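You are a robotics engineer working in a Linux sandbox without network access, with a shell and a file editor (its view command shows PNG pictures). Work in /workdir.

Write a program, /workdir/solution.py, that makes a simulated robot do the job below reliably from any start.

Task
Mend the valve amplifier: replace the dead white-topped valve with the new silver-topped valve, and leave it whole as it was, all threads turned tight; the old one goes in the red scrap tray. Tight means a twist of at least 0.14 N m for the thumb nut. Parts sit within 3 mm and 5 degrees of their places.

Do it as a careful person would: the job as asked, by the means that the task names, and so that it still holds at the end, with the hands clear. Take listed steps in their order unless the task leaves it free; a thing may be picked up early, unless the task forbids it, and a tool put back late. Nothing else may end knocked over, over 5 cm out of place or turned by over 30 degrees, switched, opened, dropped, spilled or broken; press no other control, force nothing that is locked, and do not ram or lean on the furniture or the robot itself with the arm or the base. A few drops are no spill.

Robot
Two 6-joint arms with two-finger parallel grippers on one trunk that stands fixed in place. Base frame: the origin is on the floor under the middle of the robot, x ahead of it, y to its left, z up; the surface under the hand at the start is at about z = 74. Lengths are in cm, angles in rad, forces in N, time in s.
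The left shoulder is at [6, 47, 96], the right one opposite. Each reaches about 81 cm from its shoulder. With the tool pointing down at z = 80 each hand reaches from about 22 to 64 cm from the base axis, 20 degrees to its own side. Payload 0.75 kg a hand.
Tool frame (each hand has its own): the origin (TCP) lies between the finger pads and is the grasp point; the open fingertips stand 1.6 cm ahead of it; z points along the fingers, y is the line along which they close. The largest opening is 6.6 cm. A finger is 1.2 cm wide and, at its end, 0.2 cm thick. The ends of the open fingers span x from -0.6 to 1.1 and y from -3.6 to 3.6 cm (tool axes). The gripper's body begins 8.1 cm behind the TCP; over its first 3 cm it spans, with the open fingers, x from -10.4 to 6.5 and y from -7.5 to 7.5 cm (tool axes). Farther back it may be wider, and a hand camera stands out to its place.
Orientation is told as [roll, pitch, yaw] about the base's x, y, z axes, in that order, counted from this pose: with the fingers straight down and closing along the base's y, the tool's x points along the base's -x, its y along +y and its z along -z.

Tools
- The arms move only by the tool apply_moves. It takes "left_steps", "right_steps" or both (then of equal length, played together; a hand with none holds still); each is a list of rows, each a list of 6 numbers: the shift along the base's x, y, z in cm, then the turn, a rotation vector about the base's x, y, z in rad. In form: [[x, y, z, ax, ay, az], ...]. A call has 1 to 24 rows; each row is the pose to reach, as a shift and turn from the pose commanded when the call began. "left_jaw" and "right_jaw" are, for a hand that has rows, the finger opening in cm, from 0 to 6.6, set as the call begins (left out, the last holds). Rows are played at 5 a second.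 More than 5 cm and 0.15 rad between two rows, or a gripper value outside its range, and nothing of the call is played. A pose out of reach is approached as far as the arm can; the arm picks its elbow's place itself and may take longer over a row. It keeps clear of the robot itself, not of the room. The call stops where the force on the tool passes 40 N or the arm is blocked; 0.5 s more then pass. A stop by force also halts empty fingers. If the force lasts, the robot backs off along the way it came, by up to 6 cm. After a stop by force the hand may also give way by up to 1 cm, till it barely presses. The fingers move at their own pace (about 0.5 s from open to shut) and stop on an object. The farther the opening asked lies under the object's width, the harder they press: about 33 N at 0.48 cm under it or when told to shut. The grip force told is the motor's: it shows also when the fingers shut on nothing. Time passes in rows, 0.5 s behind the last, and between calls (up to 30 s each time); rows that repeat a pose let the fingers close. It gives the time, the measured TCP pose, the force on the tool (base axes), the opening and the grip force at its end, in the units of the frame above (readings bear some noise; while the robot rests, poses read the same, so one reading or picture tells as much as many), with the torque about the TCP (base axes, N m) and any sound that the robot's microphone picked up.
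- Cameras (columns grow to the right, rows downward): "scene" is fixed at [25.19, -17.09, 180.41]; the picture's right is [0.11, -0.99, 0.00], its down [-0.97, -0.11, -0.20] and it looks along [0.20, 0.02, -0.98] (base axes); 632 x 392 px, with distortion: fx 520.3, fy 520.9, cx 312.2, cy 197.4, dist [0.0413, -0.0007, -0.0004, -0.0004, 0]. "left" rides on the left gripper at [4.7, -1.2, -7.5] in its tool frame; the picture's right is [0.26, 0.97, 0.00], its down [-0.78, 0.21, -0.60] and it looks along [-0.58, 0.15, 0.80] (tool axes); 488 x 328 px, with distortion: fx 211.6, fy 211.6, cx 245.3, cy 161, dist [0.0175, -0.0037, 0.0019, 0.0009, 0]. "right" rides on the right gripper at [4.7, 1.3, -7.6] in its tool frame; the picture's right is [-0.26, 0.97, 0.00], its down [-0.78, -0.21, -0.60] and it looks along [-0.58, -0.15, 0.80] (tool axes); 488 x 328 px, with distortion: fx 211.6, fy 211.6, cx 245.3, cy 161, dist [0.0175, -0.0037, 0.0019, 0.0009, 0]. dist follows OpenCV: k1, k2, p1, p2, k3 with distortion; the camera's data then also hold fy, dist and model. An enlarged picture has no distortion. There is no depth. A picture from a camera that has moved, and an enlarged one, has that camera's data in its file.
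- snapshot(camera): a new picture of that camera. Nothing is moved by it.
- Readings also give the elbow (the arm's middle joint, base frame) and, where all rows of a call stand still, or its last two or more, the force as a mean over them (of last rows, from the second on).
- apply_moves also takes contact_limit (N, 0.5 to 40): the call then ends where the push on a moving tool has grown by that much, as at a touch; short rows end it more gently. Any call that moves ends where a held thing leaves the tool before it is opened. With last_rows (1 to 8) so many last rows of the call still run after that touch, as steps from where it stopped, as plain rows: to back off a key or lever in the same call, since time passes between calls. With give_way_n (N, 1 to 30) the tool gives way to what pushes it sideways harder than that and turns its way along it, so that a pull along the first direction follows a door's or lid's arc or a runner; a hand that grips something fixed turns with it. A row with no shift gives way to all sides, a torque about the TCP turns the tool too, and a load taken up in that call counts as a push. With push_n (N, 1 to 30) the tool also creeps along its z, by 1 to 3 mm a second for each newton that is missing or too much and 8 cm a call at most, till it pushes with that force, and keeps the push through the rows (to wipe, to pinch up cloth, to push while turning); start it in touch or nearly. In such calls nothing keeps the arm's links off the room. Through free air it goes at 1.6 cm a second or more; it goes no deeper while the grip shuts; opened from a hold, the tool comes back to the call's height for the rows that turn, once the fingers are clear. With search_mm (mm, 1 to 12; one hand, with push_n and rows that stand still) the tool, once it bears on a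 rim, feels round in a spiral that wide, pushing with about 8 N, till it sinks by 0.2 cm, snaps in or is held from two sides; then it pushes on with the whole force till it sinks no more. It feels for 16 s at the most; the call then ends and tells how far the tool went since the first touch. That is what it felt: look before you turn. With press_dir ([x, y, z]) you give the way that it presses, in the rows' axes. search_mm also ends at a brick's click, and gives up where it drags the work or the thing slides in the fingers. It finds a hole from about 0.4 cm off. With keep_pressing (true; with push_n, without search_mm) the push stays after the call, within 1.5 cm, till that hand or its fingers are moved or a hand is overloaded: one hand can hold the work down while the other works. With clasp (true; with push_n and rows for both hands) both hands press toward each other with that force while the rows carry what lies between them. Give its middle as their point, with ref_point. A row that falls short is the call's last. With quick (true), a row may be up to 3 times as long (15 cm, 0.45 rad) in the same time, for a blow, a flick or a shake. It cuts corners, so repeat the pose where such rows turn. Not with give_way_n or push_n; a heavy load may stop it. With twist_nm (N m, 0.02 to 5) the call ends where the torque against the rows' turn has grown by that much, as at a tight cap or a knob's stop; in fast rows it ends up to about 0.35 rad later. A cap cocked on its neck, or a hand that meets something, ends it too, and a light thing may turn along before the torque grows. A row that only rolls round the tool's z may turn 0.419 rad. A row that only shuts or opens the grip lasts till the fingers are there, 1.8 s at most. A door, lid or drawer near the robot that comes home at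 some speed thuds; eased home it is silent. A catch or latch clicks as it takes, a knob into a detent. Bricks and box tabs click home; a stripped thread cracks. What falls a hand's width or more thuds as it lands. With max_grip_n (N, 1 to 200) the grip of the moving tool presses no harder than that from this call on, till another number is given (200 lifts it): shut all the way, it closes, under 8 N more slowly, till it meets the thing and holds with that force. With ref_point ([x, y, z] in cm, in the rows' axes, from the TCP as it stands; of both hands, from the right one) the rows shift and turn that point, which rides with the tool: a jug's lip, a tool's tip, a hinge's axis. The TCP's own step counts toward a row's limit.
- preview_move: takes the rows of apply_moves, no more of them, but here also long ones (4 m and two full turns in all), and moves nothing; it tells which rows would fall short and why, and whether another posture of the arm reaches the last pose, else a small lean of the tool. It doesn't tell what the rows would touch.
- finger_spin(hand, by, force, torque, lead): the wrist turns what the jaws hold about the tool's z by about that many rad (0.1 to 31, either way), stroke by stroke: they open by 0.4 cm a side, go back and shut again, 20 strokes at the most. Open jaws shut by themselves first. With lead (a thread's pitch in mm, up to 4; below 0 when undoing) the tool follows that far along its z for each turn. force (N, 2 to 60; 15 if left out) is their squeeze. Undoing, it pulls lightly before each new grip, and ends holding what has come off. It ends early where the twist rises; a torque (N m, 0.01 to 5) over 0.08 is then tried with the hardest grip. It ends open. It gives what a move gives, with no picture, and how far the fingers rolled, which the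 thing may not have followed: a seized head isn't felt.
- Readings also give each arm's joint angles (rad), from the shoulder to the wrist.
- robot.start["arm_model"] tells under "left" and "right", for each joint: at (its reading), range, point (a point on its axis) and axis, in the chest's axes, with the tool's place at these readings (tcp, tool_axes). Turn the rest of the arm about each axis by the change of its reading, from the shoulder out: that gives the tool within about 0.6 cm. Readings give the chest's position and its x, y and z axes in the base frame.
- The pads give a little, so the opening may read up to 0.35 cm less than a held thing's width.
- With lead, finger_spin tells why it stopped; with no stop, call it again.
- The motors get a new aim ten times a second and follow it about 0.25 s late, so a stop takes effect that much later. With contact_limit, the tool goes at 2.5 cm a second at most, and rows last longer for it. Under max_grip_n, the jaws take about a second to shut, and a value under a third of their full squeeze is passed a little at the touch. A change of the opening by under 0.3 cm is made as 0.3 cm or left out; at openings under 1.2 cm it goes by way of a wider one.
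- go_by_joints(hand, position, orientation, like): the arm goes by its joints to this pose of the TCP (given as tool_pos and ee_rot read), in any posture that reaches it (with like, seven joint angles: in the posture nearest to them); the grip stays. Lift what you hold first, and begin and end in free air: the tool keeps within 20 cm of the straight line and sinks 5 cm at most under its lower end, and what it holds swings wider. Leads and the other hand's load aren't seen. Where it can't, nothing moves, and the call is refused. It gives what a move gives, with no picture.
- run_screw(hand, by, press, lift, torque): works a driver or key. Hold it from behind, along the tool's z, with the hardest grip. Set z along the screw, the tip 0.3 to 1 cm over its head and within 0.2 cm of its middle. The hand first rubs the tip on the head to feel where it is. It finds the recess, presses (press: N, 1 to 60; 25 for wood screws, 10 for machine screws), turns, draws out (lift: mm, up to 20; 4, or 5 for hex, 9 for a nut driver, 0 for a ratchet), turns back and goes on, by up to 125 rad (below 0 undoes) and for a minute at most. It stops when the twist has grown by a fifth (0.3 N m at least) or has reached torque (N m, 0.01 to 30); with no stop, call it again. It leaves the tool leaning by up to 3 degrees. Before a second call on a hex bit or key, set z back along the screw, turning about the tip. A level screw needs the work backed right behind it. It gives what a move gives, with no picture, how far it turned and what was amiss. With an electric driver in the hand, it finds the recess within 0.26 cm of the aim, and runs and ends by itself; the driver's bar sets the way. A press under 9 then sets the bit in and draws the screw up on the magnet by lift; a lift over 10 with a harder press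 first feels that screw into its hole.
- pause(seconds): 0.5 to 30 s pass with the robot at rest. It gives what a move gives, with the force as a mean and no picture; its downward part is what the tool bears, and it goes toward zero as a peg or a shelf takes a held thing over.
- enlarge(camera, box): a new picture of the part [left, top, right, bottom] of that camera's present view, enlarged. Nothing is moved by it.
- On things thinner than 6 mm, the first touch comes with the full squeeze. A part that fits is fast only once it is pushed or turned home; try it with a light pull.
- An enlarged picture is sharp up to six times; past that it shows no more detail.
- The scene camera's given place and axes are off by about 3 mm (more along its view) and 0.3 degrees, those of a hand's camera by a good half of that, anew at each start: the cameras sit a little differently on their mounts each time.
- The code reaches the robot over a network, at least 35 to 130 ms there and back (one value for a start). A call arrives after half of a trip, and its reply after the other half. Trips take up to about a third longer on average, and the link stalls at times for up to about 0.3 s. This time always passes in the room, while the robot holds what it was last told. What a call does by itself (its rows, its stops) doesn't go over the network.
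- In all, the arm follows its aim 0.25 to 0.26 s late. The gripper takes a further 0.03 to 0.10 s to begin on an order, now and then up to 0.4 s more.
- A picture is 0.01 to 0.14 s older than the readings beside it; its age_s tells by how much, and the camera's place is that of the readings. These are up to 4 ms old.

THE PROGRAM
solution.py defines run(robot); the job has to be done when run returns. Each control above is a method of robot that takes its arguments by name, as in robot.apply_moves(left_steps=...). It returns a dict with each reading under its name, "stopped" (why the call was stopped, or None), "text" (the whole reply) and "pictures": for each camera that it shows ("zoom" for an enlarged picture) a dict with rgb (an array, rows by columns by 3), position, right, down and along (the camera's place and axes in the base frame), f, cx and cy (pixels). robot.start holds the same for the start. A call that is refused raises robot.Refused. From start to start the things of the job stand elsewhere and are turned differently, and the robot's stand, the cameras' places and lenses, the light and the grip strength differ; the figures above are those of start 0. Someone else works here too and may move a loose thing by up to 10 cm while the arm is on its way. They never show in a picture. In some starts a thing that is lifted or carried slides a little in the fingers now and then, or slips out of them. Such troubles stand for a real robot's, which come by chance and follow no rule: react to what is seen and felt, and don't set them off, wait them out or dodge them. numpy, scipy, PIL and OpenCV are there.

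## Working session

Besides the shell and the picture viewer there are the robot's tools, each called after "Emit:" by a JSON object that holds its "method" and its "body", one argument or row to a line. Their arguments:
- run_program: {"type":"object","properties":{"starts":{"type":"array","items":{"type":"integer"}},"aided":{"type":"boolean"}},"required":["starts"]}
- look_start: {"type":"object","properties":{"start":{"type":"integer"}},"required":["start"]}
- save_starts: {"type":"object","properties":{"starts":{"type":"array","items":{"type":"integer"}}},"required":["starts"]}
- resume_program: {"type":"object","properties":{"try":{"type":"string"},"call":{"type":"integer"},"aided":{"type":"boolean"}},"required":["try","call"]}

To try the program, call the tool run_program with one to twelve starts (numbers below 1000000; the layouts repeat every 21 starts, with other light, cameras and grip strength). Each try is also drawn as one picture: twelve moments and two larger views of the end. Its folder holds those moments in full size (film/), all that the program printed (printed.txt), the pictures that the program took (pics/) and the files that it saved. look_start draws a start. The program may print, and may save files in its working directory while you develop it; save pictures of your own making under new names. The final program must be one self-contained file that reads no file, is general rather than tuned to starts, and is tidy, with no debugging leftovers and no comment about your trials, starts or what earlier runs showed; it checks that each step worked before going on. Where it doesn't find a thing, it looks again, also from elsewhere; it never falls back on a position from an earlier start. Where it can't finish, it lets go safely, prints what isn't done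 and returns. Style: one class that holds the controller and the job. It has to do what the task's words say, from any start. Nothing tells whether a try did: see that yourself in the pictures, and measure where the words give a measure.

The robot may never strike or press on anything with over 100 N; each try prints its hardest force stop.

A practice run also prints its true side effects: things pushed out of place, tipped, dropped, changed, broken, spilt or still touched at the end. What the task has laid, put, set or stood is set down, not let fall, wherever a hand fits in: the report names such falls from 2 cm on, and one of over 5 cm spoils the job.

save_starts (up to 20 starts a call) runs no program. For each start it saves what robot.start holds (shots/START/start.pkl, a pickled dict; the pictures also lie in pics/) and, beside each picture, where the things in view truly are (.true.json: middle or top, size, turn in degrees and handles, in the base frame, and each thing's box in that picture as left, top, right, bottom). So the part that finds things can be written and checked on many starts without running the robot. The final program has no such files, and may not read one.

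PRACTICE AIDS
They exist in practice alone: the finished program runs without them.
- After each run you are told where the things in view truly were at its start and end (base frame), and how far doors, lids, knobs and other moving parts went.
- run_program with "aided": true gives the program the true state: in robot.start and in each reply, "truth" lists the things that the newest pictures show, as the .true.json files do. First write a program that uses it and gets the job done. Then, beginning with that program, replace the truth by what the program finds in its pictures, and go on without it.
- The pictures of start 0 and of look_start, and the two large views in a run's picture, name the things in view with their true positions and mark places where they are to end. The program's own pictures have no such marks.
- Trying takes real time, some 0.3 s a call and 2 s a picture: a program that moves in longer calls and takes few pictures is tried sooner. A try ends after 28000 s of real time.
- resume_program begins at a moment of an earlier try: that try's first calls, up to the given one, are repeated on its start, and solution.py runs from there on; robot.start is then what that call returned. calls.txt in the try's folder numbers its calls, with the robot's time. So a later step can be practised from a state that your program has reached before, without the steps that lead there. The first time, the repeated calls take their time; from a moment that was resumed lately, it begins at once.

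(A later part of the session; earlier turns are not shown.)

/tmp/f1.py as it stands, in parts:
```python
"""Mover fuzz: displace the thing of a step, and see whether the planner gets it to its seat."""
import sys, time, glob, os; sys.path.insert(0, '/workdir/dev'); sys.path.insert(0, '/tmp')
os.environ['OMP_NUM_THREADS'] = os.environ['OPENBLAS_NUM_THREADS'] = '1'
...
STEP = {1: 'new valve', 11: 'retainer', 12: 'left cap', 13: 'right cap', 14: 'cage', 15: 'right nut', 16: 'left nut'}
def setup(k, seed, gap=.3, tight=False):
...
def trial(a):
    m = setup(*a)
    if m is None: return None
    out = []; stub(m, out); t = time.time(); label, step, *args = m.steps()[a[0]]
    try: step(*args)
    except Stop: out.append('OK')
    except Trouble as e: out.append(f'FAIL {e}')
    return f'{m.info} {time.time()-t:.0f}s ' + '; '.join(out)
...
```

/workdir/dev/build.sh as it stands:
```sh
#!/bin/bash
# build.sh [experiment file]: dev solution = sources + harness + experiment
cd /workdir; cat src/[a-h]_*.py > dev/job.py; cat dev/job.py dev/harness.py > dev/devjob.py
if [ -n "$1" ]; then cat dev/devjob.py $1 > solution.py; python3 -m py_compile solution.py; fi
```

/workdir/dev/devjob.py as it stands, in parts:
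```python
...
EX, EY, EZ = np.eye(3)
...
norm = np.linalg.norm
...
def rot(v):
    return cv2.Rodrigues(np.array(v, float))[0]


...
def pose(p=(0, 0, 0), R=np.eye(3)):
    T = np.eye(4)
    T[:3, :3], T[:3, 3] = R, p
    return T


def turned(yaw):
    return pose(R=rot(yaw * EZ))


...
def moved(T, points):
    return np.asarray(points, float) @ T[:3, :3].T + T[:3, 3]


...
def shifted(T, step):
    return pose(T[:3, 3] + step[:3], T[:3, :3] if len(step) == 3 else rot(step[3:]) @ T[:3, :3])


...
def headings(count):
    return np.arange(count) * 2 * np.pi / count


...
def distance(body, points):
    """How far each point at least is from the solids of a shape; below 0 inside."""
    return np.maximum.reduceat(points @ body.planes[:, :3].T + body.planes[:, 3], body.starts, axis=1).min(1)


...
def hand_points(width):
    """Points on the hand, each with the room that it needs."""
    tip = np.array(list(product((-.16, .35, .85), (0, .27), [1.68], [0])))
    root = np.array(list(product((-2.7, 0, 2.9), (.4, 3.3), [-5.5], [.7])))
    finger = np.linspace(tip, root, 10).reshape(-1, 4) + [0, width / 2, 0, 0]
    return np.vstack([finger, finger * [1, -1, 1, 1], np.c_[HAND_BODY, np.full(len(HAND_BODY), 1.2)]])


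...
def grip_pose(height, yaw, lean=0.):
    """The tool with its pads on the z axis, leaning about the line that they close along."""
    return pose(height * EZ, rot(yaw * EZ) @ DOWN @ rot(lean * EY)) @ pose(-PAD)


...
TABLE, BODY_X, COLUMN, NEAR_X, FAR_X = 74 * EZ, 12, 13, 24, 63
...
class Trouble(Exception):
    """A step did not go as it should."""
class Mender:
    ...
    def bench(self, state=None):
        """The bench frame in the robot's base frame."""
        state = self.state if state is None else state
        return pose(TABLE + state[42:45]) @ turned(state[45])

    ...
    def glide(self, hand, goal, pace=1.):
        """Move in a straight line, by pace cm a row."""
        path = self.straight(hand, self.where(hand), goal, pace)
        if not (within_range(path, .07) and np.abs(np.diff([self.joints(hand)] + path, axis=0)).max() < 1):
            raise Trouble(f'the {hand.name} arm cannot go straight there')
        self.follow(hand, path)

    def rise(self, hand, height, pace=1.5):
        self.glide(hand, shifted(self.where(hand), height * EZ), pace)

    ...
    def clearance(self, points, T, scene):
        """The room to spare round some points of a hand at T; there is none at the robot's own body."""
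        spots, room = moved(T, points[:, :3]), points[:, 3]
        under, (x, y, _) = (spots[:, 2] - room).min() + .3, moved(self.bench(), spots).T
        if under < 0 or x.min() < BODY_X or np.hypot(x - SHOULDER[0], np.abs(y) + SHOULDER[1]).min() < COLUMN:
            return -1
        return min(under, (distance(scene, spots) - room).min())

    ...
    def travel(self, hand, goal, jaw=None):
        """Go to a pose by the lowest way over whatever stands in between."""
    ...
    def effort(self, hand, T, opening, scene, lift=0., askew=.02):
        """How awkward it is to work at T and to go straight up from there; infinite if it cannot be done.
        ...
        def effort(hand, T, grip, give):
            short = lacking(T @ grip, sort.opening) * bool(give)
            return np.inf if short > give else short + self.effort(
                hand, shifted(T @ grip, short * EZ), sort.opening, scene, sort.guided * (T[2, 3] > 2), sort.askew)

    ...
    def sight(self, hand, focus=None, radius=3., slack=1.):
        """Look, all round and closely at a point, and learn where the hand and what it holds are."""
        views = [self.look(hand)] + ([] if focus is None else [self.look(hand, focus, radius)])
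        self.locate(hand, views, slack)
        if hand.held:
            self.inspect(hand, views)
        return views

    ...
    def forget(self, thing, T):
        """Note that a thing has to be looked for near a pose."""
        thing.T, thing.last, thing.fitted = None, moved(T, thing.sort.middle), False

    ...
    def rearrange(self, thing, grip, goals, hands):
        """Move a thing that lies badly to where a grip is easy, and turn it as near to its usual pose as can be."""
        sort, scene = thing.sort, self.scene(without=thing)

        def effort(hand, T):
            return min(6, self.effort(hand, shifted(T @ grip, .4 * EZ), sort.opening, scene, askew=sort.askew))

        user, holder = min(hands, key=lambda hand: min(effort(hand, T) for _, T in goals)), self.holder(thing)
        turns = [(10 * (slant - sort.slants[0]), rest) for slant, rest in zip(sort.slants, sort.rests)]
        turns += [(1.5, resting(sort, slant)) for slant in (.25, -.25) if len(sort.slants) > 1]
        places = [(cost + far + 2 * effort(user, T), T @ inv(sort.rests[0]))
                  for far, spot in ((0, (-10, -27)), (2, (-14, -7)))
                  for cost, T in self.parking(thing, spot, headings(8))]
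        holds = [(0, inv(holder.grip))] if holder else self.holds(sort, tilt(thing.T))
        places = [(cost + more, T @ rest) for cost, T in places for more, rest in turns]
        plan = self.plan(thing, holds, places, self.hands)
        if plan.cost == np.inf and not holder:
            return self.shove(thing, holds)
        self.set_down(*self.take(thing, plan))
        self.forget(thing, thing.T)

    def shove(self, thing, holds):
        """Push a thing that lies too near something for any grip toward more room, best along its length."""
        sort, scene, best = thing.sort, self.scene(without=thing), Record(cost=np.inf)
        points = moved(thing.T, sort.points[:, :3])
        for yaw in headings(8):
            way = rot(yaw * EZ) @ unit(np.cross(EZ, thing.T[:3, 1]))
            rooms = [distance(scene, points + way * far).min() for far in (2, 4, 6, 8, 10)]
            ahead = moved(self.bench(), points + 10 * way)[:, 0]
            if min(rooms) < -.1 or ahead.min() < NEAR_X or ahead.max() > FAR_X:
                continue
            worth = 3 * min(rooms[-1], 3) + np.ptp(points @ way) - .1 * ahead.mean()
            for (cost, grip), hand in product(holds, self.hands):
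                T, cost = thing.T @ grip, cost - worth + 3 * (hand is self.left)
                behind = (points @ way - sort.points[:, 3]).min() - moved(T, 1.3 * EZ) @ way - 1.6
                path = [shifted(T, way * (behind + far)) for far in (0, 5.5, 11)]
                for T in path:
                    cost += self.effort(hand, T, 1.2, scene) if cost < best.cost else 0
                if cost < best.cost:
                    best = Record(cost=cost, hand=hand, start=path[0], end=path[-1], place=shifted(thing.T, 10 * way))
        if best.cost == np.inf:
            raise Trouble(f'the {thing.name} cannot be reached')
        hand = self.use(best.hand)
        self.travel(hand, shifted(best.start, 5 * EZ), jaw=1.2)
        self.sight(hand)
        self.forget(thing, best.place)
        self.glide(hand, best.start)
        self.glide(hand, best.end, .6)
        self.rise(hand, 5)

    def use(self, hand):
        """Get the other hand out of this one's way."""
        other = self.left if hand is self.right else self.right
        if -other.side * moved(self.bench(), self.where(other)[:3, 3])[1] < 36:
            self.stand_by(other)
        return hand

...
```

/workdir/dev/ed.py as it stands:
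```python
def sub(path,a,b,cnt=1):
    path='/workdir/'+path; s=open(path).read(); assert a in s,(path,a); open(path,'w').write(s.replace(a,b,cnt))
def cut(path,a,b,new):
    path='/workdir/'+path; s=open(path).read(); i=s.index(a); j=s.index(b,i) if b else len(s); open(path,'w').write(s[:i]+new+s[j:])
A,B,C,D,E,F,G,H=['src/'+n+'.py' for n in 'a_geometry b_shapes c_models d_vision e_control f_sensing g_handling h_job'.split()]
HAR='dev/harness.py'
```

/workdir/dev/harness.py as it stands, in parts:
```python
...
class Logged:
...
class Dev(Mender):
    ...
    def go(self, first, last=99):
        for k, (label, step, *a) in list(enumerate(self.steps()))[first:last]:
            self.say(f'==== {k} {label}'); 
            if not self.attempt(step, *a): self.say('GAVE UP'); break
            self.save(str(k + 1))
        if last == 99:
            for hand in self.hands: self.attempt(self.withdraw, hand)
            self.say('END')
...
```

```bash
cd /workdir; cp -r src /tmp/src_054; cat > /tmp/e1.py <<'E'
import sys; sys.path.insert(0,'/workdir/dev')
from ed import *
sub(G, "return self.shove(thing, holds)", "return self.shove(thing)")
cut(G, "    def shove(self, thing, holds):", "    def use(self, hand):", '''    def pushes(self, thing, scene):
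        """The free ways along which a thing can be pushed, each with a cost: best to more room, along its length."""
        points = moved(thing.T, thing.sort.points[:, :3])
        for yaw, far in product(np.r_[headings(8), headings(4) + np.arctan2(thing.T[1, 1], thing.T[0, 1])], (10, 5)):
            way = rot(yaw * EZ) @ EX
            rooms = [distance(scene, points + way * part).min() for part in np.linspace(0, far, 6)]
            now, then = (moved(self.bench(), points + way * part)[:, 0] for part in (0, far))
            if min(rooms) > min(0, rooms[0]) - .1 and min(NEAR_X, now.min() - .5) < then.min() and then.max() < FAR_X:
                yield .1 * then.mean() - 3 * min(rooms[-1], 4) - np.ptp(points @ way), yaw, far

    def shove(self, thing):
        """With the fingertips, push a thing away that lies too near something for any grip."""
        sort, scene, best = thing.sort, self.scene(without=thing), Record(cost=np.inf)
        points, middle = moved(thing.T, sort.points[:, :3]), moved(thing.T, sort.middle)
        leans = [np.array([a, b, 0]) for a, b in product((0, .25, -.25, .5, -.5), repeat=2)]
        for (cost, yaw, far), lean, turn, hand in product(sorted(self.pushes(thing, scene)), leans, headings(4),
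                                                          self.hands):
            cost += 2 * norm(lean) + abs(np.sin(turn)) + 3 * (hand is self.left)
            if cost < best.cost:
                T = pose(middle * [1, 1, .5], rot(yaw * EZ) @ rot(lean)) @ grip_pose(1.08, turn) @ pose(-.35 * EX)
                way, fingers = rot(yaw * EZ) @ EX, moved(T, hand_points(1.2)[:, :3])
                front = (fingers[fingers[:, 2] < points[:, 2].max() + .5] @ way).max()
                path = [shifted(T, way * ((points @ way).min() - front + part)) for part in (-.8, far / 2, far)]
                for T in path:
                    cost += self.effort(hand, T, 1.2, scene) if cost < best.cost else 0
                if cost < best.cost:
                    best = Record(cost=cost, hand=hand, start=path[0], end=path[-1], place=shifted(thing.T, far * way))
        if best.cost == np.inf:
            raise Trouble(f'the {thing.name} cannot be reached')
        hand = self.use(best.hand)
        self.travel(hand, shifted(best.start, 5 * EZ), jaw=1.2)
        self.sight(hand)
        self.forget(thing, best.place)
        self.glide(hand, best.start)
        self.glide(hand, best.end, .6)
        self.rise(hand, 5)

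''')
E
python3 /tmp/e1.py; dev/build.sh; cat > /tmp/f2.py <<'E'
import sys; sys.path.insert(0,'/tmp')
from f1 import *
import t1
print(t1.trial(14, (50.8,-20.4,0))); print(t1.trial(14, (50.8,-20.4,180))); print(t1.trial(14, (46,-20.4,0))); print(t1.trial(13, (53,-30.3,0)));print(t1.trial(15, (56,-30,0)))
for a in (1,10),(1,28),(13,57),(13,75),(16,7),(16,24),(16,30): print(trial((*a,.3,True)), flush=True)
E
python3 /tmp/f2.py
```

```text
14 4.1s plan inf 0.0s; plan inf 0.1s; shove right from [ 55.81 -20.8   81.36]; plan inf 0.0s; plan inf 0.1s; shove right from [ 46.28 -20.8   81.36]; plan 0.74 0.1s; OK
14 9.0s plan inf 0.0s; plan inf 0.1s; shove right from [ 45.79 -20.83  81.36]; plan inf 0.0s; plan inf 0.1s; shove right from [ 62.71 -20.82  81.23]; plan inf 0.0s; plan inf 0.1s; shove right from [ 52.92 -21.17  81.28]; plan 0.32 0.1s; OK
14 3.3s plan inf 0.0s; plan inf 0.1s; shove right from [ 51.48 -20.8   81.36]; plan inf 0.0s; plan 0.28 0.0s; relaid by right at [ 35.65 -33.  ] z [0. 1. 0.]; plan 0.29 0.1s; OK
13 4.9s plan inf 0.0s; plan inf 0.1s; shove right from [ 58.94 -31.04  81.28]; plan inf 0.0s; plan inf 0.1s; shove right from [ 48.48 -30.7   81.36]; plan 1.49 0.1s; OK
15 5.1s plan inf 0.0s; plan inf 0.1s; shove right from [ 61.94 -30.74  81.28]; plan inf 0.0s; plan inf 0.1s; shove right from [ 51.94 -30.74  81.28]; plan 0.90 0.1s; OK
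1 10 start158 new valve at [ 10.3 -15.4] x 56 yaw 135 room 0.4 5s inf; inf; travel right; inf; 4.2; new valve by right to [-10. -26.] slant 1.6; 0.3; OK
1 28 start146 new valve at [-6.4 11.8] x 39 yaw -9 room 0.4 5s inf; inf; travel left; inf; 2.4; new valve by right to [ -9. -28.] slant 1.6; 0.3; OK
13 57 start125 right cap at [-12.6  -6.2] x 33 yaw 87 room 0.8 4s inf; inf; FAIL the right cap cannot be reached
13 75 start131 right cap at [-20.9  -6.5] x 24 yaw 91 room 0.3 2s inf; inf; FAIL the right cap cannot be reached
16 7 start140 left nut at [-3.2 16. ] x 42 yaw 24 room 0.3 5s inf; inf; FAIL the left nut cannot be reached
16 24 start149 left nut at [-2.2 15.9] x 44 yaw 132 room 0.4 4s inf; inf; FAIL the left nut cannot be reached
16 30 start151 left nut at [-4.2 15. ] x 41 yaw 139 room 0.8 5s inf; inf; FAIL the left nut cannot be reached
```

```bash
cd /workdir; cat > /tmp/f3.py <<'E'
import sys; sys.path.insert(0,'/tmp')
from f1 import *
from collections import Counter
for a in (13,57),(13,75),(16,7),(16,30):
    m = setup(*a,.3,True); th = m.things[STEP[a[0]]]; print(m.info, m.bench()[:2,3])
    print({t.name: t.T[:2,3].round(0).tolist() for t in m.things.values() if t.T is not None and not t.fitted})
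    scene = m.scene(without=th); ps = sorted(m.pushes(th, scene)); print([(round(c,1), round(np.degrees(y)), f) for c,y,f in ps])
    points, middle = moved(th.T, th.sort.points[:, :3]), moved(th.T, th.sort.middle)
    leans = [np.array([a, b, 0]) for a, b in product((0, .25, -.25, .5, -.5), repeat=2)]
    for cost,yaw,far in ps[:6]:
        c = Counter()
        for lean, turn, hand in product(leans, headings(4), m.hands):
            T = pose(middle * [1, 1, .5], rot(yaw * EZ) @ rot(lean)) @ grip_pose(1.08, turn) @ pose(-.35 * EX)
            way, fingers = rot(yaw * EZ) @ EX, moved(T, hand_points(1.2)[:, :3])
            front = (fingers[fingers[:, 2] < points[:, 2].max() + .5] @ way).max()
            path = [shifted(T, way * ((points @ way).min() - front + part)) for part in (-.8, far / 2, far)]
            c[''.join('c' if m.clearance(hand_points(1.2), T, scene) < 0 else 'r' if m.effort(hand, T, 1.2, scene) == np.inf else '.' for T in path)] += 1
        print('  ', round(np.degrees(yaw)), far, dict(c))
E
python3 /tmp/f3.py
```

```text
13 57 start125 right cap at [-12.6  -6.2] x 33 yaw 87 room 0.8 [45.74 -4.35]
{'cage': [-17.0, 2.0], 'right nut': [-11.0, -21.0], 'right cap': [-13.0, -6.0], 'right valve': [0.0, 25.0], 'left nut': [-11.0, 16.0], 'block': [-0.0, -22.0], 'tray': [1.0, 23.0]}
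[(np.float64(-10.9), 225, 10), (np.float64(-9.8), 315, 5), (np.float64(-8.7), 267, 10), (np.float64(-8.7), 270, 5), (np.float64(-8.7), 267, 5), (np.float64(-8.2), 45, 5), (np.float64(-8.0), 270, 10), (np.float64(-6.3), 357, 5), (np.float64(-6.3), 0, 5), (np.float64(-4.6), 225, 5), (np.float64(-2.1), 87, 10), (np.float64(-1.3), 87, 5), (np.float64(-0.7), 90, 10), (np.float64(-0.6), 90, 5), (np.float64(0.2), 315, 10), (np.float64(2.2), 45, 10)]
   225 10 {'ccc': 138, 'cc.': 18, 'ccr': 36, 'c..': 3, 'crr': 5}
   315 5 {'ccc': 188, 'ccr': 9, 'cc.': 3}
   267 10 {'ccc': 116, 'cc.': 29, 'ccr': 41, 'c..': 5, 'crr': 8, 'cr.': 1}
   270 5 {'ccc': 184, 'cc.': 6, 'ccr': 10}
   267 5 {'ccc': 186, 'cc.': 5, 'ccr': 9}
   45 5 {'ccc': 188, '.cc': 3, 'rcc': 5, '..c': 1, 'rrc': 3}
13 75 start131 right cap at [-20.9  -6.5] x 24 yaw 91 room 0.3 [45.18 -4.9 ]
{'cage': [-17.0, 2.0], 'right nut': [-11.0, -21.0], 'right cap': [-21.0, -6.0], 'right valve': [-0.0, 26.0], 'left nut': [-11.0, 16.0], 'block': [-0.0, -22.0], 'tray': [0.0, 23.0]}
[(np.float64(-11.0), 270, 10), (np.float64(-11.0), 271, 10), (np.float64(-10.3), 315, 10), (np.float64(-10.2), 270, 5), (np.float64(-10.2), 271, 5), (np.float64(-5.5), 315, 5), (np.float64(-0.6), 91, 10), (np.float64(-0.3), 91, 5), (np.float64(0.0), 90, 5), (np.float64(0.1), 90, 10)]
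   270 10 {'cc.': 17, 'ccr': 37, 'ccc': 132, 'c..': 4, 'crr': 10}
   271 10 {'cc.': 18, 'ccr': 36, 'ccc': 132, 'c..': 4, 'crr': 10}
   315 10 {'ccc': 138, 'cc.': 21, 'ccr': 39, 'crr': 2}
   270 5 {'ccc': 186, 'cc.': 4, 'ccr': 10}
   271 5 {'ccc': 186, 'cc.': 4, 'ccr': 10}
   315 5 {'ccc': 198, 'crr': 2}
16 7 start140 left nut at [-3.2 16. ] x 42 yaw 24 room 0.3 [45.67 -4.85]
{'right valve': [-0.0, 27.0], 'left nut': [-3.0, 16.0], 'block': [-0.0, -22.0], 'tray': [0.0, 24.0]}
[(np.float64(-10.9), 180, 10), (np.float64(-10.8), 204, 10), (np.float64(-10.6), 225, 10), (np.float64(-10.6), 135, 10), (np.float64(-7.8), 180, 5), (np.float64(-6.5), 204, 5), (np.float64(-4.7), 114, 10), (np.float64(-3.4), 225, 5), (np.float64(-3.2), 135, 5), (np.float64(-0.1), 0, 10), (np.float64(1.5), 114, 5), (np.float64(1.6), 0, 5), (np.float64(2.4), 90, 5), (np.float64(2.4), 90, 10), (np.float64(2.7), 24, 10), (np.float64(2.7), 45, 5), (np.float64(2.8), 24, 5)]
   180 10 {'ccr': 55, 'cc.': 51, 'crr': 14, 'c..': 16, 'ccc': 62, 'cr.': 2}
   204 10 {'ccr': 29, 'cc.': 35, 'ccc': 106, 'crr': 17, 'c..': 11, 'c.r': 2}
   225 10 {'ccc': 136, 'cc.': 23, 'crc': 5, 'c.c': 3, 'ccr': 7, 'crr': 15, 'c..': 6, 'c.r': 3, 'cr.': 2}
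   135 10 {'ccr': 73, 'cc.': 51, 'ccc': 74, 'crr': 1, 'c..': 1}
   180 5 {'ccc': 168, 'ccr': 16, 'cc.': 16}
   204 5 {'ccc': 170, 'ccr': 17, 'cc.': 13}
16 30 start151 left nut at [-4.2 15. ] x 41 yaw 139 room 0.8 [45.21 -5.05]
{'right valve': [2.0, 26.0], 'left nut': [-4.0, 15.0], 'block': [-0.0, -22.0], 'tray': [1.0, 23.0]}
[(np.float64(-11.0), 180, 10), (np.float64(-10.8), 139, 10), (np.float64(-10.7), 225, 10), (np.float64(-10.7), 135, 10), (np.float64(-10.7), 229, 10), (np.float64(-10.5), 180, 5), (np.float64(-7.3), 139, 5), (np.float64(-6.5), 135, 5), (np.float64(-6.2), 225, 5), (np.float64(-5.3), 229, 5), (np.float64(-0.0), 0, 5), (np.float64(0.6), 0, 10), (np.float64(2.1), 90, 5), (np.float64(2.2), 90, 10), (np.float64(2.5), 409, 5), (np.float64(2.6), 45, 5)]
   180 10 {'crr': 33, 'c..': 21, 'ccr': 32, 'cc.': 48, 'ccc': 60, 'cr.': 4, 'rcr': 1, '.c.': 1}
   139 10 {'crr': 27, 'ccr': 53, 'cc.': 47, 'cr.': 1, 'c..': 17, 'ccc': 54, 'c.r': 1}
   225 10 {'ccc': 126, 'cc.': 30, 'ccr': 6, 'crr': 21, 'c..': 11, 'crc': 1, 'c.c': 1, 'cr.': 4}
   135 10 {'crr': 29, 'ccr': 50, 'cc.': 44, 'c..': 18, 'ccc': 58, 'c.r': 1}
   229 10 {'ccc': 138, 'cc.': 22, 'ccr': 4, 'crr': 18, 'c.r': 1, 'crc': 1, 'c.c': 1, 'cr.': 7, 'c..': 8}
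   180 5 {'ccr': 33, 'cc.': 19, 'crr': 4, 'c..': 2, 'ccc': 140, 'rrc': 1, '..c': 1}
```

```bash
cd /workdir; cat > /tmp/e2.py <<'E'
import sys; sys.path.insert(0,'/workdir/dev')
from ed import *
cut(G, "    def pushes(self, thing, scene):", "        if best.cost == np.inf:\n            raise Trouble(f'the {thing.name} cannot be reached')", '''    def pushes(self, thing, scene):
        """The free ways along which a thing can be pushed, each with a cost: best to more room, along its length."""
        points, own = moved(thing.T, thing.sort.points[:, :3]), np.arctan2(thing.T[1, 1], thing.T[0, 1])
        for yaw, far in product(np.r_[headings(8), headings(4) + own], (4, 9, 15)):
            way = rot(yaw * EZ) @ EX
            rooms = [distance(scene, points + way * part).min() for part in np.linspace(0, far, far)]
            now, then = (moved(self.bench(), points + way * part)[:, 0] for part in (0, far))
            if min(rooms) > min(0, rooms[0]) - .1 and min(NEAR_X, now.min() - .5) < then.min() and then.max() < FAR_X:
                yield .2 * (far + then.mean()) - 3 * min(rooms[-1], 4) - np.ptp(points @ way), yaw, far

    def shove(self, thing):
        """With the fingertips, push a thing away that lies too near something for any grip."""
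        sort, scene, best = thing.sort, self.scene(without=thing), Record(cost=np.inf)
        points, middle = moved(thing.T, sort.points[:, :3]), moved(thing.T, sort.middle)
        stances = [(2 * norm([roll, pitch]) + 5 * abs(aside) + abs(np.sin(turn)),
                    pose(aside * EY, rot([roll, pitch, 0])) @ grip_pose(1.08, turn) @ pose(-.35 * EX))
                   for roll, pitch, turn, aside in product(np.linspace(-.5, .5, 9), np.linspace(-.5, .5, 5),
                                                           headings(4), (0, .4, -.4))]
        for (cost, yaw, far), (more, stance), hand in product(sorted(self.pushes(thing, scene)), stances, self.hands):
            cost += more + 3 * (hand is self.left)
            if cost < best.cost - .1:
                T, way = pose(middle * [1, 1, .5]) @ turned(yaw) @ stance, rot(yaw * EZ) @ EX
                fingers = moved(T, hand_points(1.2)[:, :3])
                touch = (points @ way).min() - (fingers[fingers[:, 2] < points[:, 2].max() + .5] @ way).max()
                path = [shifted(T, way * (touch + part)) for part in np.linspace(-.8, far, 2 + far // 3)]
                for T in path:
                    cost += self.effort(hand, T, 1.2, scene) / len(path) if cost < best.cost else 0
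                if cost < best.cost:
                    best = Record(cost=cost, hand=hand, start=path[0], end=path[-1], place=shifted(thing.T, far * way))
''')
E
python3 /tmp/e2.py; dev/build.sh; python3 /tmp/f2.py
```

```text
14 4.1s plan inf 0.0s; plan inf 0.1s; shove right from [ 56.28 -21.    81.3 ]; plan inf 0.0s; plan 0.28 0.0s; relaid by right at [ 35.65 -33.  ] z [0. 1. 0.]; plan 0.29 0.1s; OK
14 3.3s plan inf 0.0s; plan inf 0.1s; shove right from [ 56.99 -20.83  81.36]; plan 0.32 0.1s; OK
14 2.4s plan inf 0.0s; plan inf 0.1s; shove right from [ 51.48 -21.    81.3 ]; plan 0.74 0.1s; OK
13 5.8s plan inf 0.0s; plan inf 0.1s; shove right from [ 58.48 -30.9   81.3 ]; plan inf 0.0s; plan 0.67 0.1s; relaid by right at [ 35.65 -41.  ] z [-0. -1.  0.]; plan 0.30 0.1s; OK
15 4.9s plan inf 0.0s; plan inf 0.1s; shove right from [ 62.09 -30.61  81.33]; plan inf 0.0s; plan 0.23 0.0s; relaid by right at [ 39.99 -41.29] z [ 0.71 -0.71  0.  ]; plan 0.28 0.1s; OK
1 10 start158 new valve at [ 10.3 -15.4] x 56 yaw 135 room 0.4 6s inf; inf; travel right; inf; 0.7; new valve by right to [-10. -26.] slant 1.6; 0.3; OK
1 28 start146 new valve at [-6.4 11.8] x 39 yaw -9 room 0.4 13s inf; inf; travel right; inf; 6.9; new valve by left to [-14.  -6.] slant 1.6; 0.3; OK
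13 57 start125 right cap at [-12.6  -6.2] x 33 yaw 87 room 0.8 3s inf; inf; travel right; 0.6; OK
13 75 start131 right cap at [-20.9  -6.5] x 24 yaw 91 room 0.3 9s inf; inf; FAIL the right cap cannot be reached
16 7 start140 left nut at [-3.2 16. ] x 42 yaw 24 room 0.3 28s inf; inf; FAIL the left nut cannot be reached
16 24 start149 left nut at [-2.2 15.9] x 44 yaw 132 room 0.4 23s inf; inf; FAIL the left nut cannot be reached
16 30 start151 left nut at [-4.2 15. ] x 41 yaw 139 room 0.8 9s inf; inf; travel left; 5.3; OK
```

```bash
cd /workdir; cat /tmp/full.py; cat > /tmp/x.py <<'E'

def run(robot):
    Dev(Logged(robot)).go(0, 2)
E
dev/build.sh /tmp/x.py; cat dev/harness.py | head -120
```

```text
def run(robot):
    s = Dev(Logged(robot)); s.go(0)

# ================================================================ development harness
import pickle, time, sys, os
np.set_printoptions(precision=2, suppress=True, linewidth=200)
SORTS = {k.name: k for k in (NUT, CAP, CAGE, RETAINER, VALVE, BLOCK, TRAY, AMPLIFIER)}
class Logged:
    def __init__(s, robot):
        s.r = robot; s.start = robot.start; s.Refused = robot.Refused; s.f = open('log.pkl', 'wb'); s.n = 0; s.truth = None
        s.put('start', {}, robot.start)
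    def put(s, name, k, r):
        r = dict(r); r.pop('pictures', None)
        pickle.dump((s.n, name, k, r), s.f); s.f.flush(); s.n += 1
    def note(s, **k):
        pickle.dump((s.n - 1, 'note', k, {}), s.f); s.f.flush()
    def __getattr__(s, name):
        def f(**k):
            r = getattr(s.r, name)(**k); s.put(name, k, r)
            if name == 'enlarge': s.truth = r.get('truth')
            if r.get('heard'): log('     heard:', r['heard'], 'call', s.n - 1)
            if r.get('stopped') or 'out of reach' in r['text']:
                log('     STOPPED:', r['stopped'], [l for l in r['text'].split('\n') if not l.startswith(('left_', 'right_', 'chest'))])
            return r
        return f
def draw(view, items, colours=((0, 255, 0), (255, 0, 255), (0, 255, 255))):
    im = np.ascontiguousarray(view.rgb[:, :, ::-1]).copy()
    for (body, T, screens), c in zip(items, colours):
        for u in outline(body, T, view, screens).pixels: cv2.circle(im, (int(u[0] * 8), int(u[1] * 8)), 4, c, -1, cv2.LINE_AA, 3)
    return im
_make_view = make_view
def make_view(picture, T, cast):
    v = _make_view(picture, T, cast); v.rgb = picture['rgb']; return v
_print = print; LOG = []; STRICT = False
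def log(*a):
    with open('log.txt', 'a') as f: _print(*a, file=f)
_recognise = recognise
def recognise(sort, view, screens, *a, **k):
    t = time.time(); f = _recognise(sort, view, screens, *a, **k)
    if hasattr(view, 'nv') and not hasattr(view, 'T0'):
        log(f'  v{view.nv} recognise {sort.name} {f.score:.2f}', *((f.T[:3, 3], f.T[:3, 2], f'n{f.support:.0f}') if f.score else ()), f'{time.time()-t:.1f}s')
        if f.score: cv2.imwrite(f's{view.nv:03d}.jpg', draw(view, [(sort.shape, f.T, screens)]))
    return f
_tint = tint
def tint(view, points, colour):
    t = _tint(view, points, colour)
    if len(points) <= 121: log(f'  v{view.nv} tint {t.sum()/121:.2f} of {len(points)}')
    return t
class Dev(Mender):
    nv = 0; base = 0
    def say(self, *a): log(f'[{self.now["time"]:.0f}s c{self.robot.n - 1 + self.base}]', *a)
    def look(self, hand, focus=None, radius=None):
        v = super().look(hand, focus, radius); v.nv = self.nv; self.nv += 1; self.last = v
        cv2.imwrite(f'v{v.nv:03d}.png', v.rgb[:, :, ::-1])
        self.robot.note(nv=v.nv, view=hand.name, T=v.T, tool=self.where(hand), w=self.width(hand), f=v.f, c=v.c, cast=v.cast, bench=self.bench(), mount=hand.mount,
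                        held=hand.held and hand.held.name, grip=hand.grip, things={n: (t.sort.name, t.T, t.fitted) for n, t in self.things.items()})
        return v
    def calibrate(self, hand):
        m = hand.mount; f = super().calibrate(hand); log('  mount', hand.name, f'{f.score:.2f}', hand.mount[:3, 3] - m[:3, 3]); return f
    def locate(self, hand, views, *a, **k):
        before = self.where(hand); t = time.time(); f = super().locate(hand, views, *a, **k); d = gap(inv(f.T) @ before, before)
        log(f'  v{views[0].nv} locate {hand.name[0]} {f.score:.2f} n{f.support:.0f} far {f.surprise*2:.1f}', d[:3], np.degrees(d[3:]).round(1), '' if f.good else 'BAD')
        for v in views:
            self.robot.note(nv=v.nv, Tfit=v.T, score=f.score, good=f.good)
            cv2.imwrite(f'd{v.nv:03d}.jpg', draw(v, [(self.scene(), pose() if f.good else f.T, self.screens(hand))]))
        return f
    def spot(self, hand, thing, view, *a, **k):
        T = thing.T; f = super().spot(hand, thing, view, *a, **k); d = gap(f.T, T)
        log(f'  v{view.nv} spot {thing.name} {f.score:.2f} n{f.support:.0f}', f.T[:3, 3], 'by', d[:3], np.degrees(d[3:]).round(1), '' if f.good else 'BAD')
        cv2.imwrite(f'p{view.nv:03d}.jpg', draw(view, [(thing.sort.shape, f.T, self.screens(hand))]))
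        return f
    def inspect(self, hand, views, *a, **k):
        f = super().inspect(hand, views, *a, **k); d = offset(inv(self.where(hand)) @ f.T @ inv(hand.taken), pose(), PAD)
        log(f'  v{views[-1].nv} inspect {hand.held.name} {f.score:.2f} n{f.support:.0f}', d[:3], np.degrees(d[3:]).round(1), '' if f.good else 'BAD')
        cv2.imwrite(f'i{views[-1].nv:03d}.jpg', draw(views[-1], [(hand.held.sort.shape, f.T, self.screens(hand, False)), (self.scene(), pose(), self.screens(hand))]))
        return f
    def force(self, hand): return np.array(self.now[hand.name + '_contact_force'])
    def plan(self, thing, *a, **k):
        t = time.time(); p = super().plan(thing, *a, **k)
        self.say('plan', thing.name, f'{p.cost:.2f} {time.time()-t:.1f}s', *((p.hand.name, self.solve(p.hand, thing.T @ p.grip) if thing.T is not None else '', '->', p.goal[:3, 3], self.solve(p.hand, p.goal @ p.grip)) if p.cost < np.inf else ()))
        return p
    def trim(self, hand, goal, point=PAD, *a, **k):
        e = lambda: moved(self.where(hand), point) - moved(goal, point); a0 = e(); n = self.robot.n; super().trim(hand, goal, point, *a, **k)
        log('  trim', a0, '->', e(), np.degrees(gap(self.where(hand), goal)[3:]).round(1), self.robot.n - n, 'calls')
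    def settle(self, hand, goal, point, *a, **k):
        super().settle(hand, goal, point, *a, **k); log('  settled', moved(self.where(hand), point) - moved(goal, point), self.force(hand))
    def grasp(self, hand, thing, *a, **k):
        try: return super().grasp(hand, thing, *a, **k)
        finally: self.say('grasp', thing.name, self.width(hand), self.force(hand))
    def height_over(self, hand, seat):
        m = hand.held.sort.mouth; j = moved(self.where(hand) @ hand.grip, m) - moved(seat, m); h = super().height_over(hand, seat)
        self.say(f'height {hand.held.name} seen {h:.2f} joints', j, 'force', self.force(hand)); return h
    def release(self, hand, T):
        self.say('release', hand.held.name, 'off', gap(self.where(hand) @ hand.grip, T)[:3], 'force', self.force(hand)); return super().release(hand, T)
    def recover(self):
        import traceback; self.say('RECOVER', traceback.format_exc().strip().split('\n')[-1]); super().recover()
    def attempt(self, step, *a):
        if STRICT: step(*a); return True
        return super().attempt(step, *a)
    def go(self, first, last=99):
        for k, (label, step, *a) in list(enumerate(self.steps()))[first:last]:
            self.say(f'==== {k} {label}'); 
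            if not self.attempt(step, *a): self.say('GAVE UP'); break
            self.save(str(k + 1))
        if last == 99:
            for hand in self.hands: self.attempt(self.withdraw, hand)
            self.say('END')
    def tighten(self, hand, nut, *a):
        n = self.robot.n; self.twists = []; r = super().tighten(hand, nut, *a); self.say('tighten', r, np.array(self.twists), self.width(hand), self.now[hand.name + '_gripper_force']); return r
    def roll(self, hand, *a, **k):
        super().roll(hand, *a, **k); self.twists.append(self.twist(hand))
    twists = []
    def play(self, hand, commands, jaw=None):
        q0, c0 = self.joints(hand), hand.command
        try: super().play(hand, commands, jaw)
        finally: self.robot.note(play=hand.name, q0=q0, c0=c0, q=self.joints(hand), c=hand.command, way=hand.way.copy(), rows=len(commands), jaw=jaw, held=hand.held and hand.held.name, by=[sys._getframe(i).f_code.co_name for i in (1, 2, 3)], t=self.now['time'])
    def seek_seated(self, hand, thing):
        r = super().seek_seated(hand, thing)
        if r: self.say('SEATED', thing.name, thing.T[:3, 3])
        return r
    def stroke(self, hand, angle):
        z = self.where(hand)[2, 3]; r = super().stroke(hand, angle)
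```

Emit:
{"method": "run_program", "body": {
  "starts": [161]
}}

```text
start 161: the program ran to its end; ended at 76 s after 65 calls; force stops 0; side effects: none; picture: runs/055_start161/film.png
truly, at the start (base frame, cm): valve cage middle [45.7, -5.0, 82.6], turned -90.0 degrees; silver-topped valve middle [45.7, -2.6, 81.1], turned -90.0 degrees; silver-topped valve middle [57.2, -26.1, 75.5], turned -81.0 degrees; thumb nut middle [45.7, 2.8, 88.2], turned -90.0 degrees; thumb nut middle [45.7, -12.8, 88.2], turned -90.0 degrees; dead white-topped valve middle [45.7, -7.4, 81.1], turned -90.0 degrees; amp scrap top [46.0, 18.2, 74.4], turned -90.0 degrees; amplifier chassis middle [47.9, -5.0, 81.3], turned -90.0 degrees; red scrap tray middle [46.0, 18.2, 75.4], turned -90.0 degrees
truly, at the end (base frame, cm): valve retainer middle [45.7, -5.0, 85.1], turned -90.0 degrees; valve cage middle [45.7, -5.0, 82.6], turned -90.0 degrees; silver-topped valve middle [45.7, -2.6, 81.1], turned -90.0 degrees; silver-topped valve middle [45.6, -27.1, 79.1], turned -61.0 degrees; thumb nut middle [45.7, 2.8, 88.2], turned -90.0 degrees; thumb nut middle [45.7, -12.8, 88.2], turned -90.0 degrees; dead white-topped valve middle [45.7, -7.4, 81.1], turned -90.0 degrees; amp scrap top [46.0, 18.2, 74.4], turned -90.0 degrees; amplifier chassis middle [47.9, -5.0, 81.3], turned -90.0 degrees; amplifier leaflet middle [77.3, -14.1, 87.3], turned -87.0 degrees; pickup cover middle [51.5, 51.5, 74.9], turned -90.0 degrees; red scrap tray middle [46.0, 18.2, 75.4], turned -90.0 degrees; cream coil middle [47.5, 64.0, 74.6], turned -86.0 degrees
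```

```bash
cd /workdir; grep -v "locate\|tint" runs/055_start161/log.txt | cut -c1-170 | head -50
```

```text
[0s c0] ==== 0 find the things
  mount left 0.89 [0.17 0.25 0.2 ]
  mount right 0.91 [ 0.03 -0.01  0.06]
  v2 recognise amplifier 0.87 [45.26 -6.41 -0.81] [0.02 0.03 1.  ] n101 1.6s
  v5 recognise wooden block 0.76 [ -0.12 -22.    -0.05] [-0.  0.  1.] n184 0.6s
  v7 recognise valve 0.62 [ 11.36 -18.27   1.35] [ 0.15 -0.99  0.  ] n102 0.8s
  v9 recognise scrap tray 0.75 [-1.24 21.93  0.02] [-0.  0.  1.] n34 0.5s
  v11 recognise scrap tray 0.77 [ 0.2  23.38  0.08] [ 0.01 -0.    1.  ] n141 0.6s
[22s c19] CHECKPOINT 1
[22s c19] ==== 1 stand the new valve up
[22s c19] plan new valve 1.39 0.1s right [0.15 0.98 1.13 0.7  1.15 1.24] -> [ -0.12 -22.     2.26] [ 0.11  0.83  1.49  0.86  1.44 -2.39]
  v13 spot new valve 0.59 n105 [ 11.21 -18.12   1.54] by [-0.15  0.15  0.07] [-0.   0.   0.6] 
  trim [-0.13 -0.09  0.31] -> [0.36 0.06 0.53] [ 0.3 -0.7 -0.6] 7 calls
  settled [ 0.1  -0.01  0.12] [-10.9  -1.1   3.6]
[43s c35] grasp new valve 2.72 [ 1.9  0.1 -0.4]
  v15 inspect new valve 0.72 n181 [ 0.25 -0.01 -0.25] [ 0.4  0.3 -0.6] 
  v17 inspect new valve 0.68 n181 [ 0.25 -0.02 -0.25] [ 0.3  0.4 -0.4] 
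  trim [-0.09 -0.13  0.31] -> [0.12 0.07 0.36] [-0.3 -0.3 -0.5] 4 calls
  settled [-0.18  0.04 -0.93] [-2.7  0.6  3.6]
  v18 inspect new valve 0.56 n91 [ 0.25 -0.02 -0.22] [ 0.2 -0.7 -0.3] 
[66s c56] height new valve seen 0.48 joints [-0.18  0.04  0.47] force [-2.7  0.6  3.6]
  v19 inspect new valve 0.60 n90 [ 0.26 -0.02 -0.24] [ 0.2 -0.1 -0.2] 
[71s c60] height new valve seen 0.06 joints [-0.03  0.05  0.02] force [ 5.6 -0.8  7.6]
[73s c61] release new valve off [0.06 0.01 0.02] force [ 0.3 -0.4  0. ]
  v21 spot new valve 0.75 n41 [ -0.16 -21.97   2.26] by [-0.03  0.03 -0.  ] [-0.   0.1 -0. ] 
[76s c65] CHECKPOINT 2
```

View /workdir/runs/055_start161/film.png

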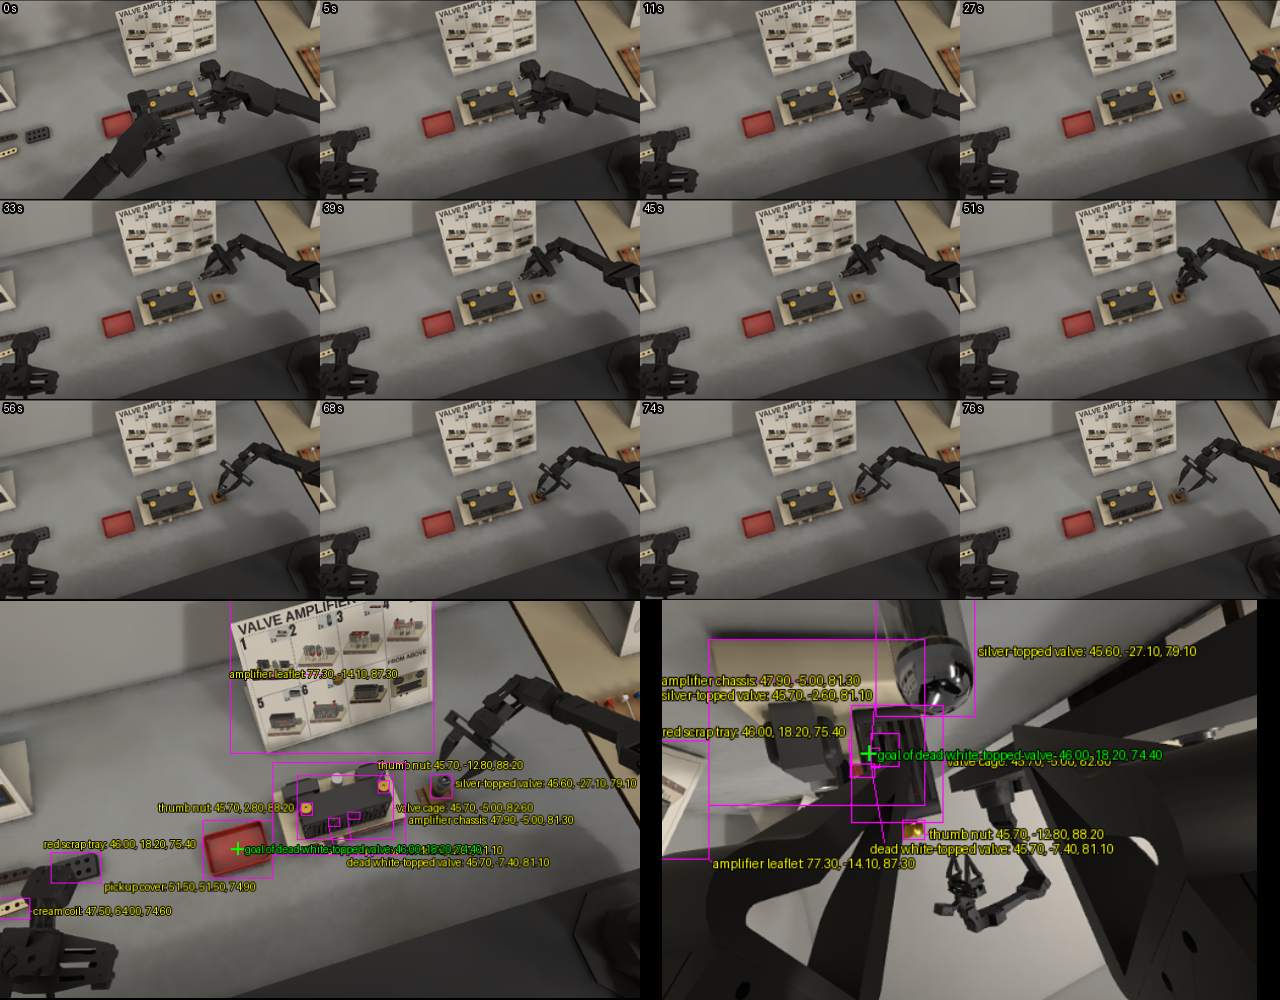

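```bash
cd /workdir; tail -8 runs/054_start161/calls.txt | cut -c1-160; cat > /tmp/x.py <<'E'

def run(robot):
    r = Logged(robot); s = dict(r.start); s['pictures'] = {n: robot.snapshot(camera=n)['pictures'][n] for n in ('left', 'right')}; r.start = s
    Dev(r).go(0, 2)
E
dev/build.sh /tmp/x.py
```

```text
28 42.4 s apply_moves
29 43.6 s apply_moves
30 47.2 s apply_moves
31 50.4 s apply_moves
32 54.0 s apply_moves
33 68.8 s apply_moves
34 69.8 s apply_moves
35 70.6 s apply_moves
```

Emit:
{"method": "resume_program", "body": {
  "try": "054_start161",
  "call": 35
}}

```text
start 161: the program ran to its end; ended at 201 s after 101 calls; force stops 0; side effects: none; picture: runs/056_start161/film.png
truly, at the start (base frame, cm): valve cage middle [45.7, -5.0, 82.6], turned -90.0 degrees; silver-topped valve middle [45.7, -2.6, 81.1], turned -90.0 degrees; silver-topped valve middle [57.2, -26.1, 75.5], turned -81.0 degrees; thumb nut middle [45.7, 2.8, 88.2], turned -90.0 degrees; thumb nut middle [45.7, -12.8, 88.2], turned -90.0 degrees; dead white-topped valve middle [45.7, -7.4, 81.1], turned -90.0 degrees; amp scrap top [46.0, 18.2, 74.4], turned -90.0 degrees; amplifier chassis middle [47.9, -5.0, 81.3], turned -90.0 degrees; red scrap tray middle [46.0, 18.2, 75.4], turned -90.0 degrees
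truly, at the end (base frame, cm): valve retainer middle [45.7, -5.0, 85.1], turned -90.0 degrees; valve cage middle [45.7, -5.0, 82.6], turned -90.0 degrees; silver-topped valve middle [45.7, -2.6, 81.1], turned -90.0 degrees; silver-topped valve middle [45.5, -27.0, 79.1], turned -154.0 degrees; thumb nut middle [45.7, 2.8, 88.2], turned -90.0 degrees; thumb nut middle [45.7, -12.8, 88.2], turned -90.0 degrees; dead white-topped valve middle [45.7, -7.4, 81.1], turned -90.0 degrees; amp scrap top [46.0, 18.2, 74.4], turned -90.0 degrees; amplifier chassis middle [47.9, -5.0, 81.3], turned -90.0 degrees; amplifier leaflet middle [77.3, -14.1, 87.3], turned -87.0 degrees; pickup cover middle [51.5, 51.5, 74.9], turned -90.0 degrees; red scrap tray middle [46.0, 18.2, 75.4], turned -90.0 degrees; cream coil middle [47.5, 64.0, 74.6], turned -86.0 degrees
```

```bash
cd /workdir; grep -v "locate\|tint" runs/056_start161/log.txt | cut -c1-170 | head -40
```

```text
[71s c0] ==== 0 find the things
  mount left 0.90 [0.12 0.2  0.2 ]
  mount right 0.91 [0.03 0.02 0.07]
  v2 recognise amplifier 0.87 [45.26 -6.44 -0.8 ] [0.02 0.03 1.  ] n101 1.7s
  v5 recognise wooden block 0.74 [ -0.1  -22.    -0.07] [-0.  0.  1.] n184 0.7s
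  v7 recognise valve 0.66 [  2.68 -15.04   1.18] [ 0.99 -0.14  0.  ] n104 0.7s
  v9 recognise scrap tray 0.75 [-1.19 22.03  0.01] [-0.  0.  1.] n37 0.5s
  v11 recognise scrap tray 0.77 [ 0.19 23.39  0.09] [ 0.01 -0.    1.  ] n141 0.7s
[89s c19] CHECKPOINT 1
[89s c19] ==== 1 stand the new valve up
[89s c19] plan new valve inf 0.0s
[89s c19] plan new valve inf 0.1s
  v15 recognise valve 0.65 [-11.88 -12.75   0.94] [ 0.89 -0.45  0.  ] n97 0.9s
[112s c30] plan new valve inf 0.0s
[112s c30] plan new valve 0.62 0.1s right [ 0.84  0.55  1.89 -0.39  0.71 -1.52] -> [ -9.29 -27.71   1.47] [0.38 0.44 2.11 0.36 0.75 0.89]
  v17 spot new valve 0.58 n108 [-12.06 -12.73   1.47] by [-0.18  0.02 -0.01] [-0.  -0.1 -0.1] 
  trim [ 0.07 -0.01  0.6 ] -> [0.11 0.14 0.43] [ 0.3 -0.4  0.6] 2 calls
  settled [-0.01  0.01  0.1 ] [-0.4  0.1  3.7]
[131s c41] grasp new valve 2.66 [ 1.2 -0.3 -0.2]
  v18 inspect new valve 0.65 n78 [ 0.05 -0.01 -0.  ] [ 0.1 -0.6 -0.2] 
[150s c51] release new valve off [0.   0.   0.06] force [-4.  -2.1 10.7]
  v20 spot new valve 0.50 n107 [ -9.4  -27.78   1.47] by [ 0.04  0.   -0.  ] [ 0.   0.  -0.3] 
  v22 recognise valve 0.50 [ -9.42 -27.79   1.44] [-0.7   0.71  0.  ] n100 0.8s
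[152s c57] plan new valve 0.30 0.1s right [ 0.89  0.5   2.22 -0.97  0.8  -0.62] -> [ -0.1  -22.     2.26] [ 0.08  0.75  1.66  1.01  1.26 -2.36]
  v24 spot new valve 0.54 n105 [ -9.29 -27.85   1.43] by [ 0.13 -0.07 -0.04] [0.  0.  1.3] 
  trim [-0.13 -0.05  0.53] -> [0.21 0.21 0.51] [ 0.1 -0.4  1.3] 2 calls
  settled [ 0.07 -0.06  0.08] [-2.1 -2.3  3.6]
[169s c68] grasp new valve 2.78 [ 0.5  0.8 -0.1]
  v26 inspect new valve 0.61 n181 [-0.01 -0.04 -0.14] [-0.6  0.4  0.8] 
  v28 inspect new valve 0.65 n183 [-0.01 -0.06 -0.14] [-0.7 -0.4  1.1] 
  trim [0.04 0.   0.42] -> [0.23 0.02 0.58] [-0.3 -0.3 -0.6] 5 calls
  settled [-0.18  0.06 -0.84] [-1.   0.2  3.4]
  v29 inspect new valve 0.62 n90 [ 0.   -0.06 -0.14] [-0.3 -1.1  0.4] 
[191s c90] height new valve seen 0.59 joints [-0.18  0.06  0.56] force [-1.   0.2  3.4]
  v30 inspect new valve 0.56 n90 [ 0.02 -0.06 -0.14] [-0.3 -0.5  0.4] 
[196s c94] height new valve seen 0.08 joints [-0.15  0.11  0.06] force [-1.3 -0.6  9.1]
[198s c95] release new valve off [-0.18  0.14  0.05] force [-3.7 -0.8  1.5]
  v32 spot new valve 0.67 n39 [ -0.07 -22.06   2.31] by [ 0.03 -0.06  0.05] [-0.   0.1 -0. ] 
[200s c99] CHECKPOINT 2
```

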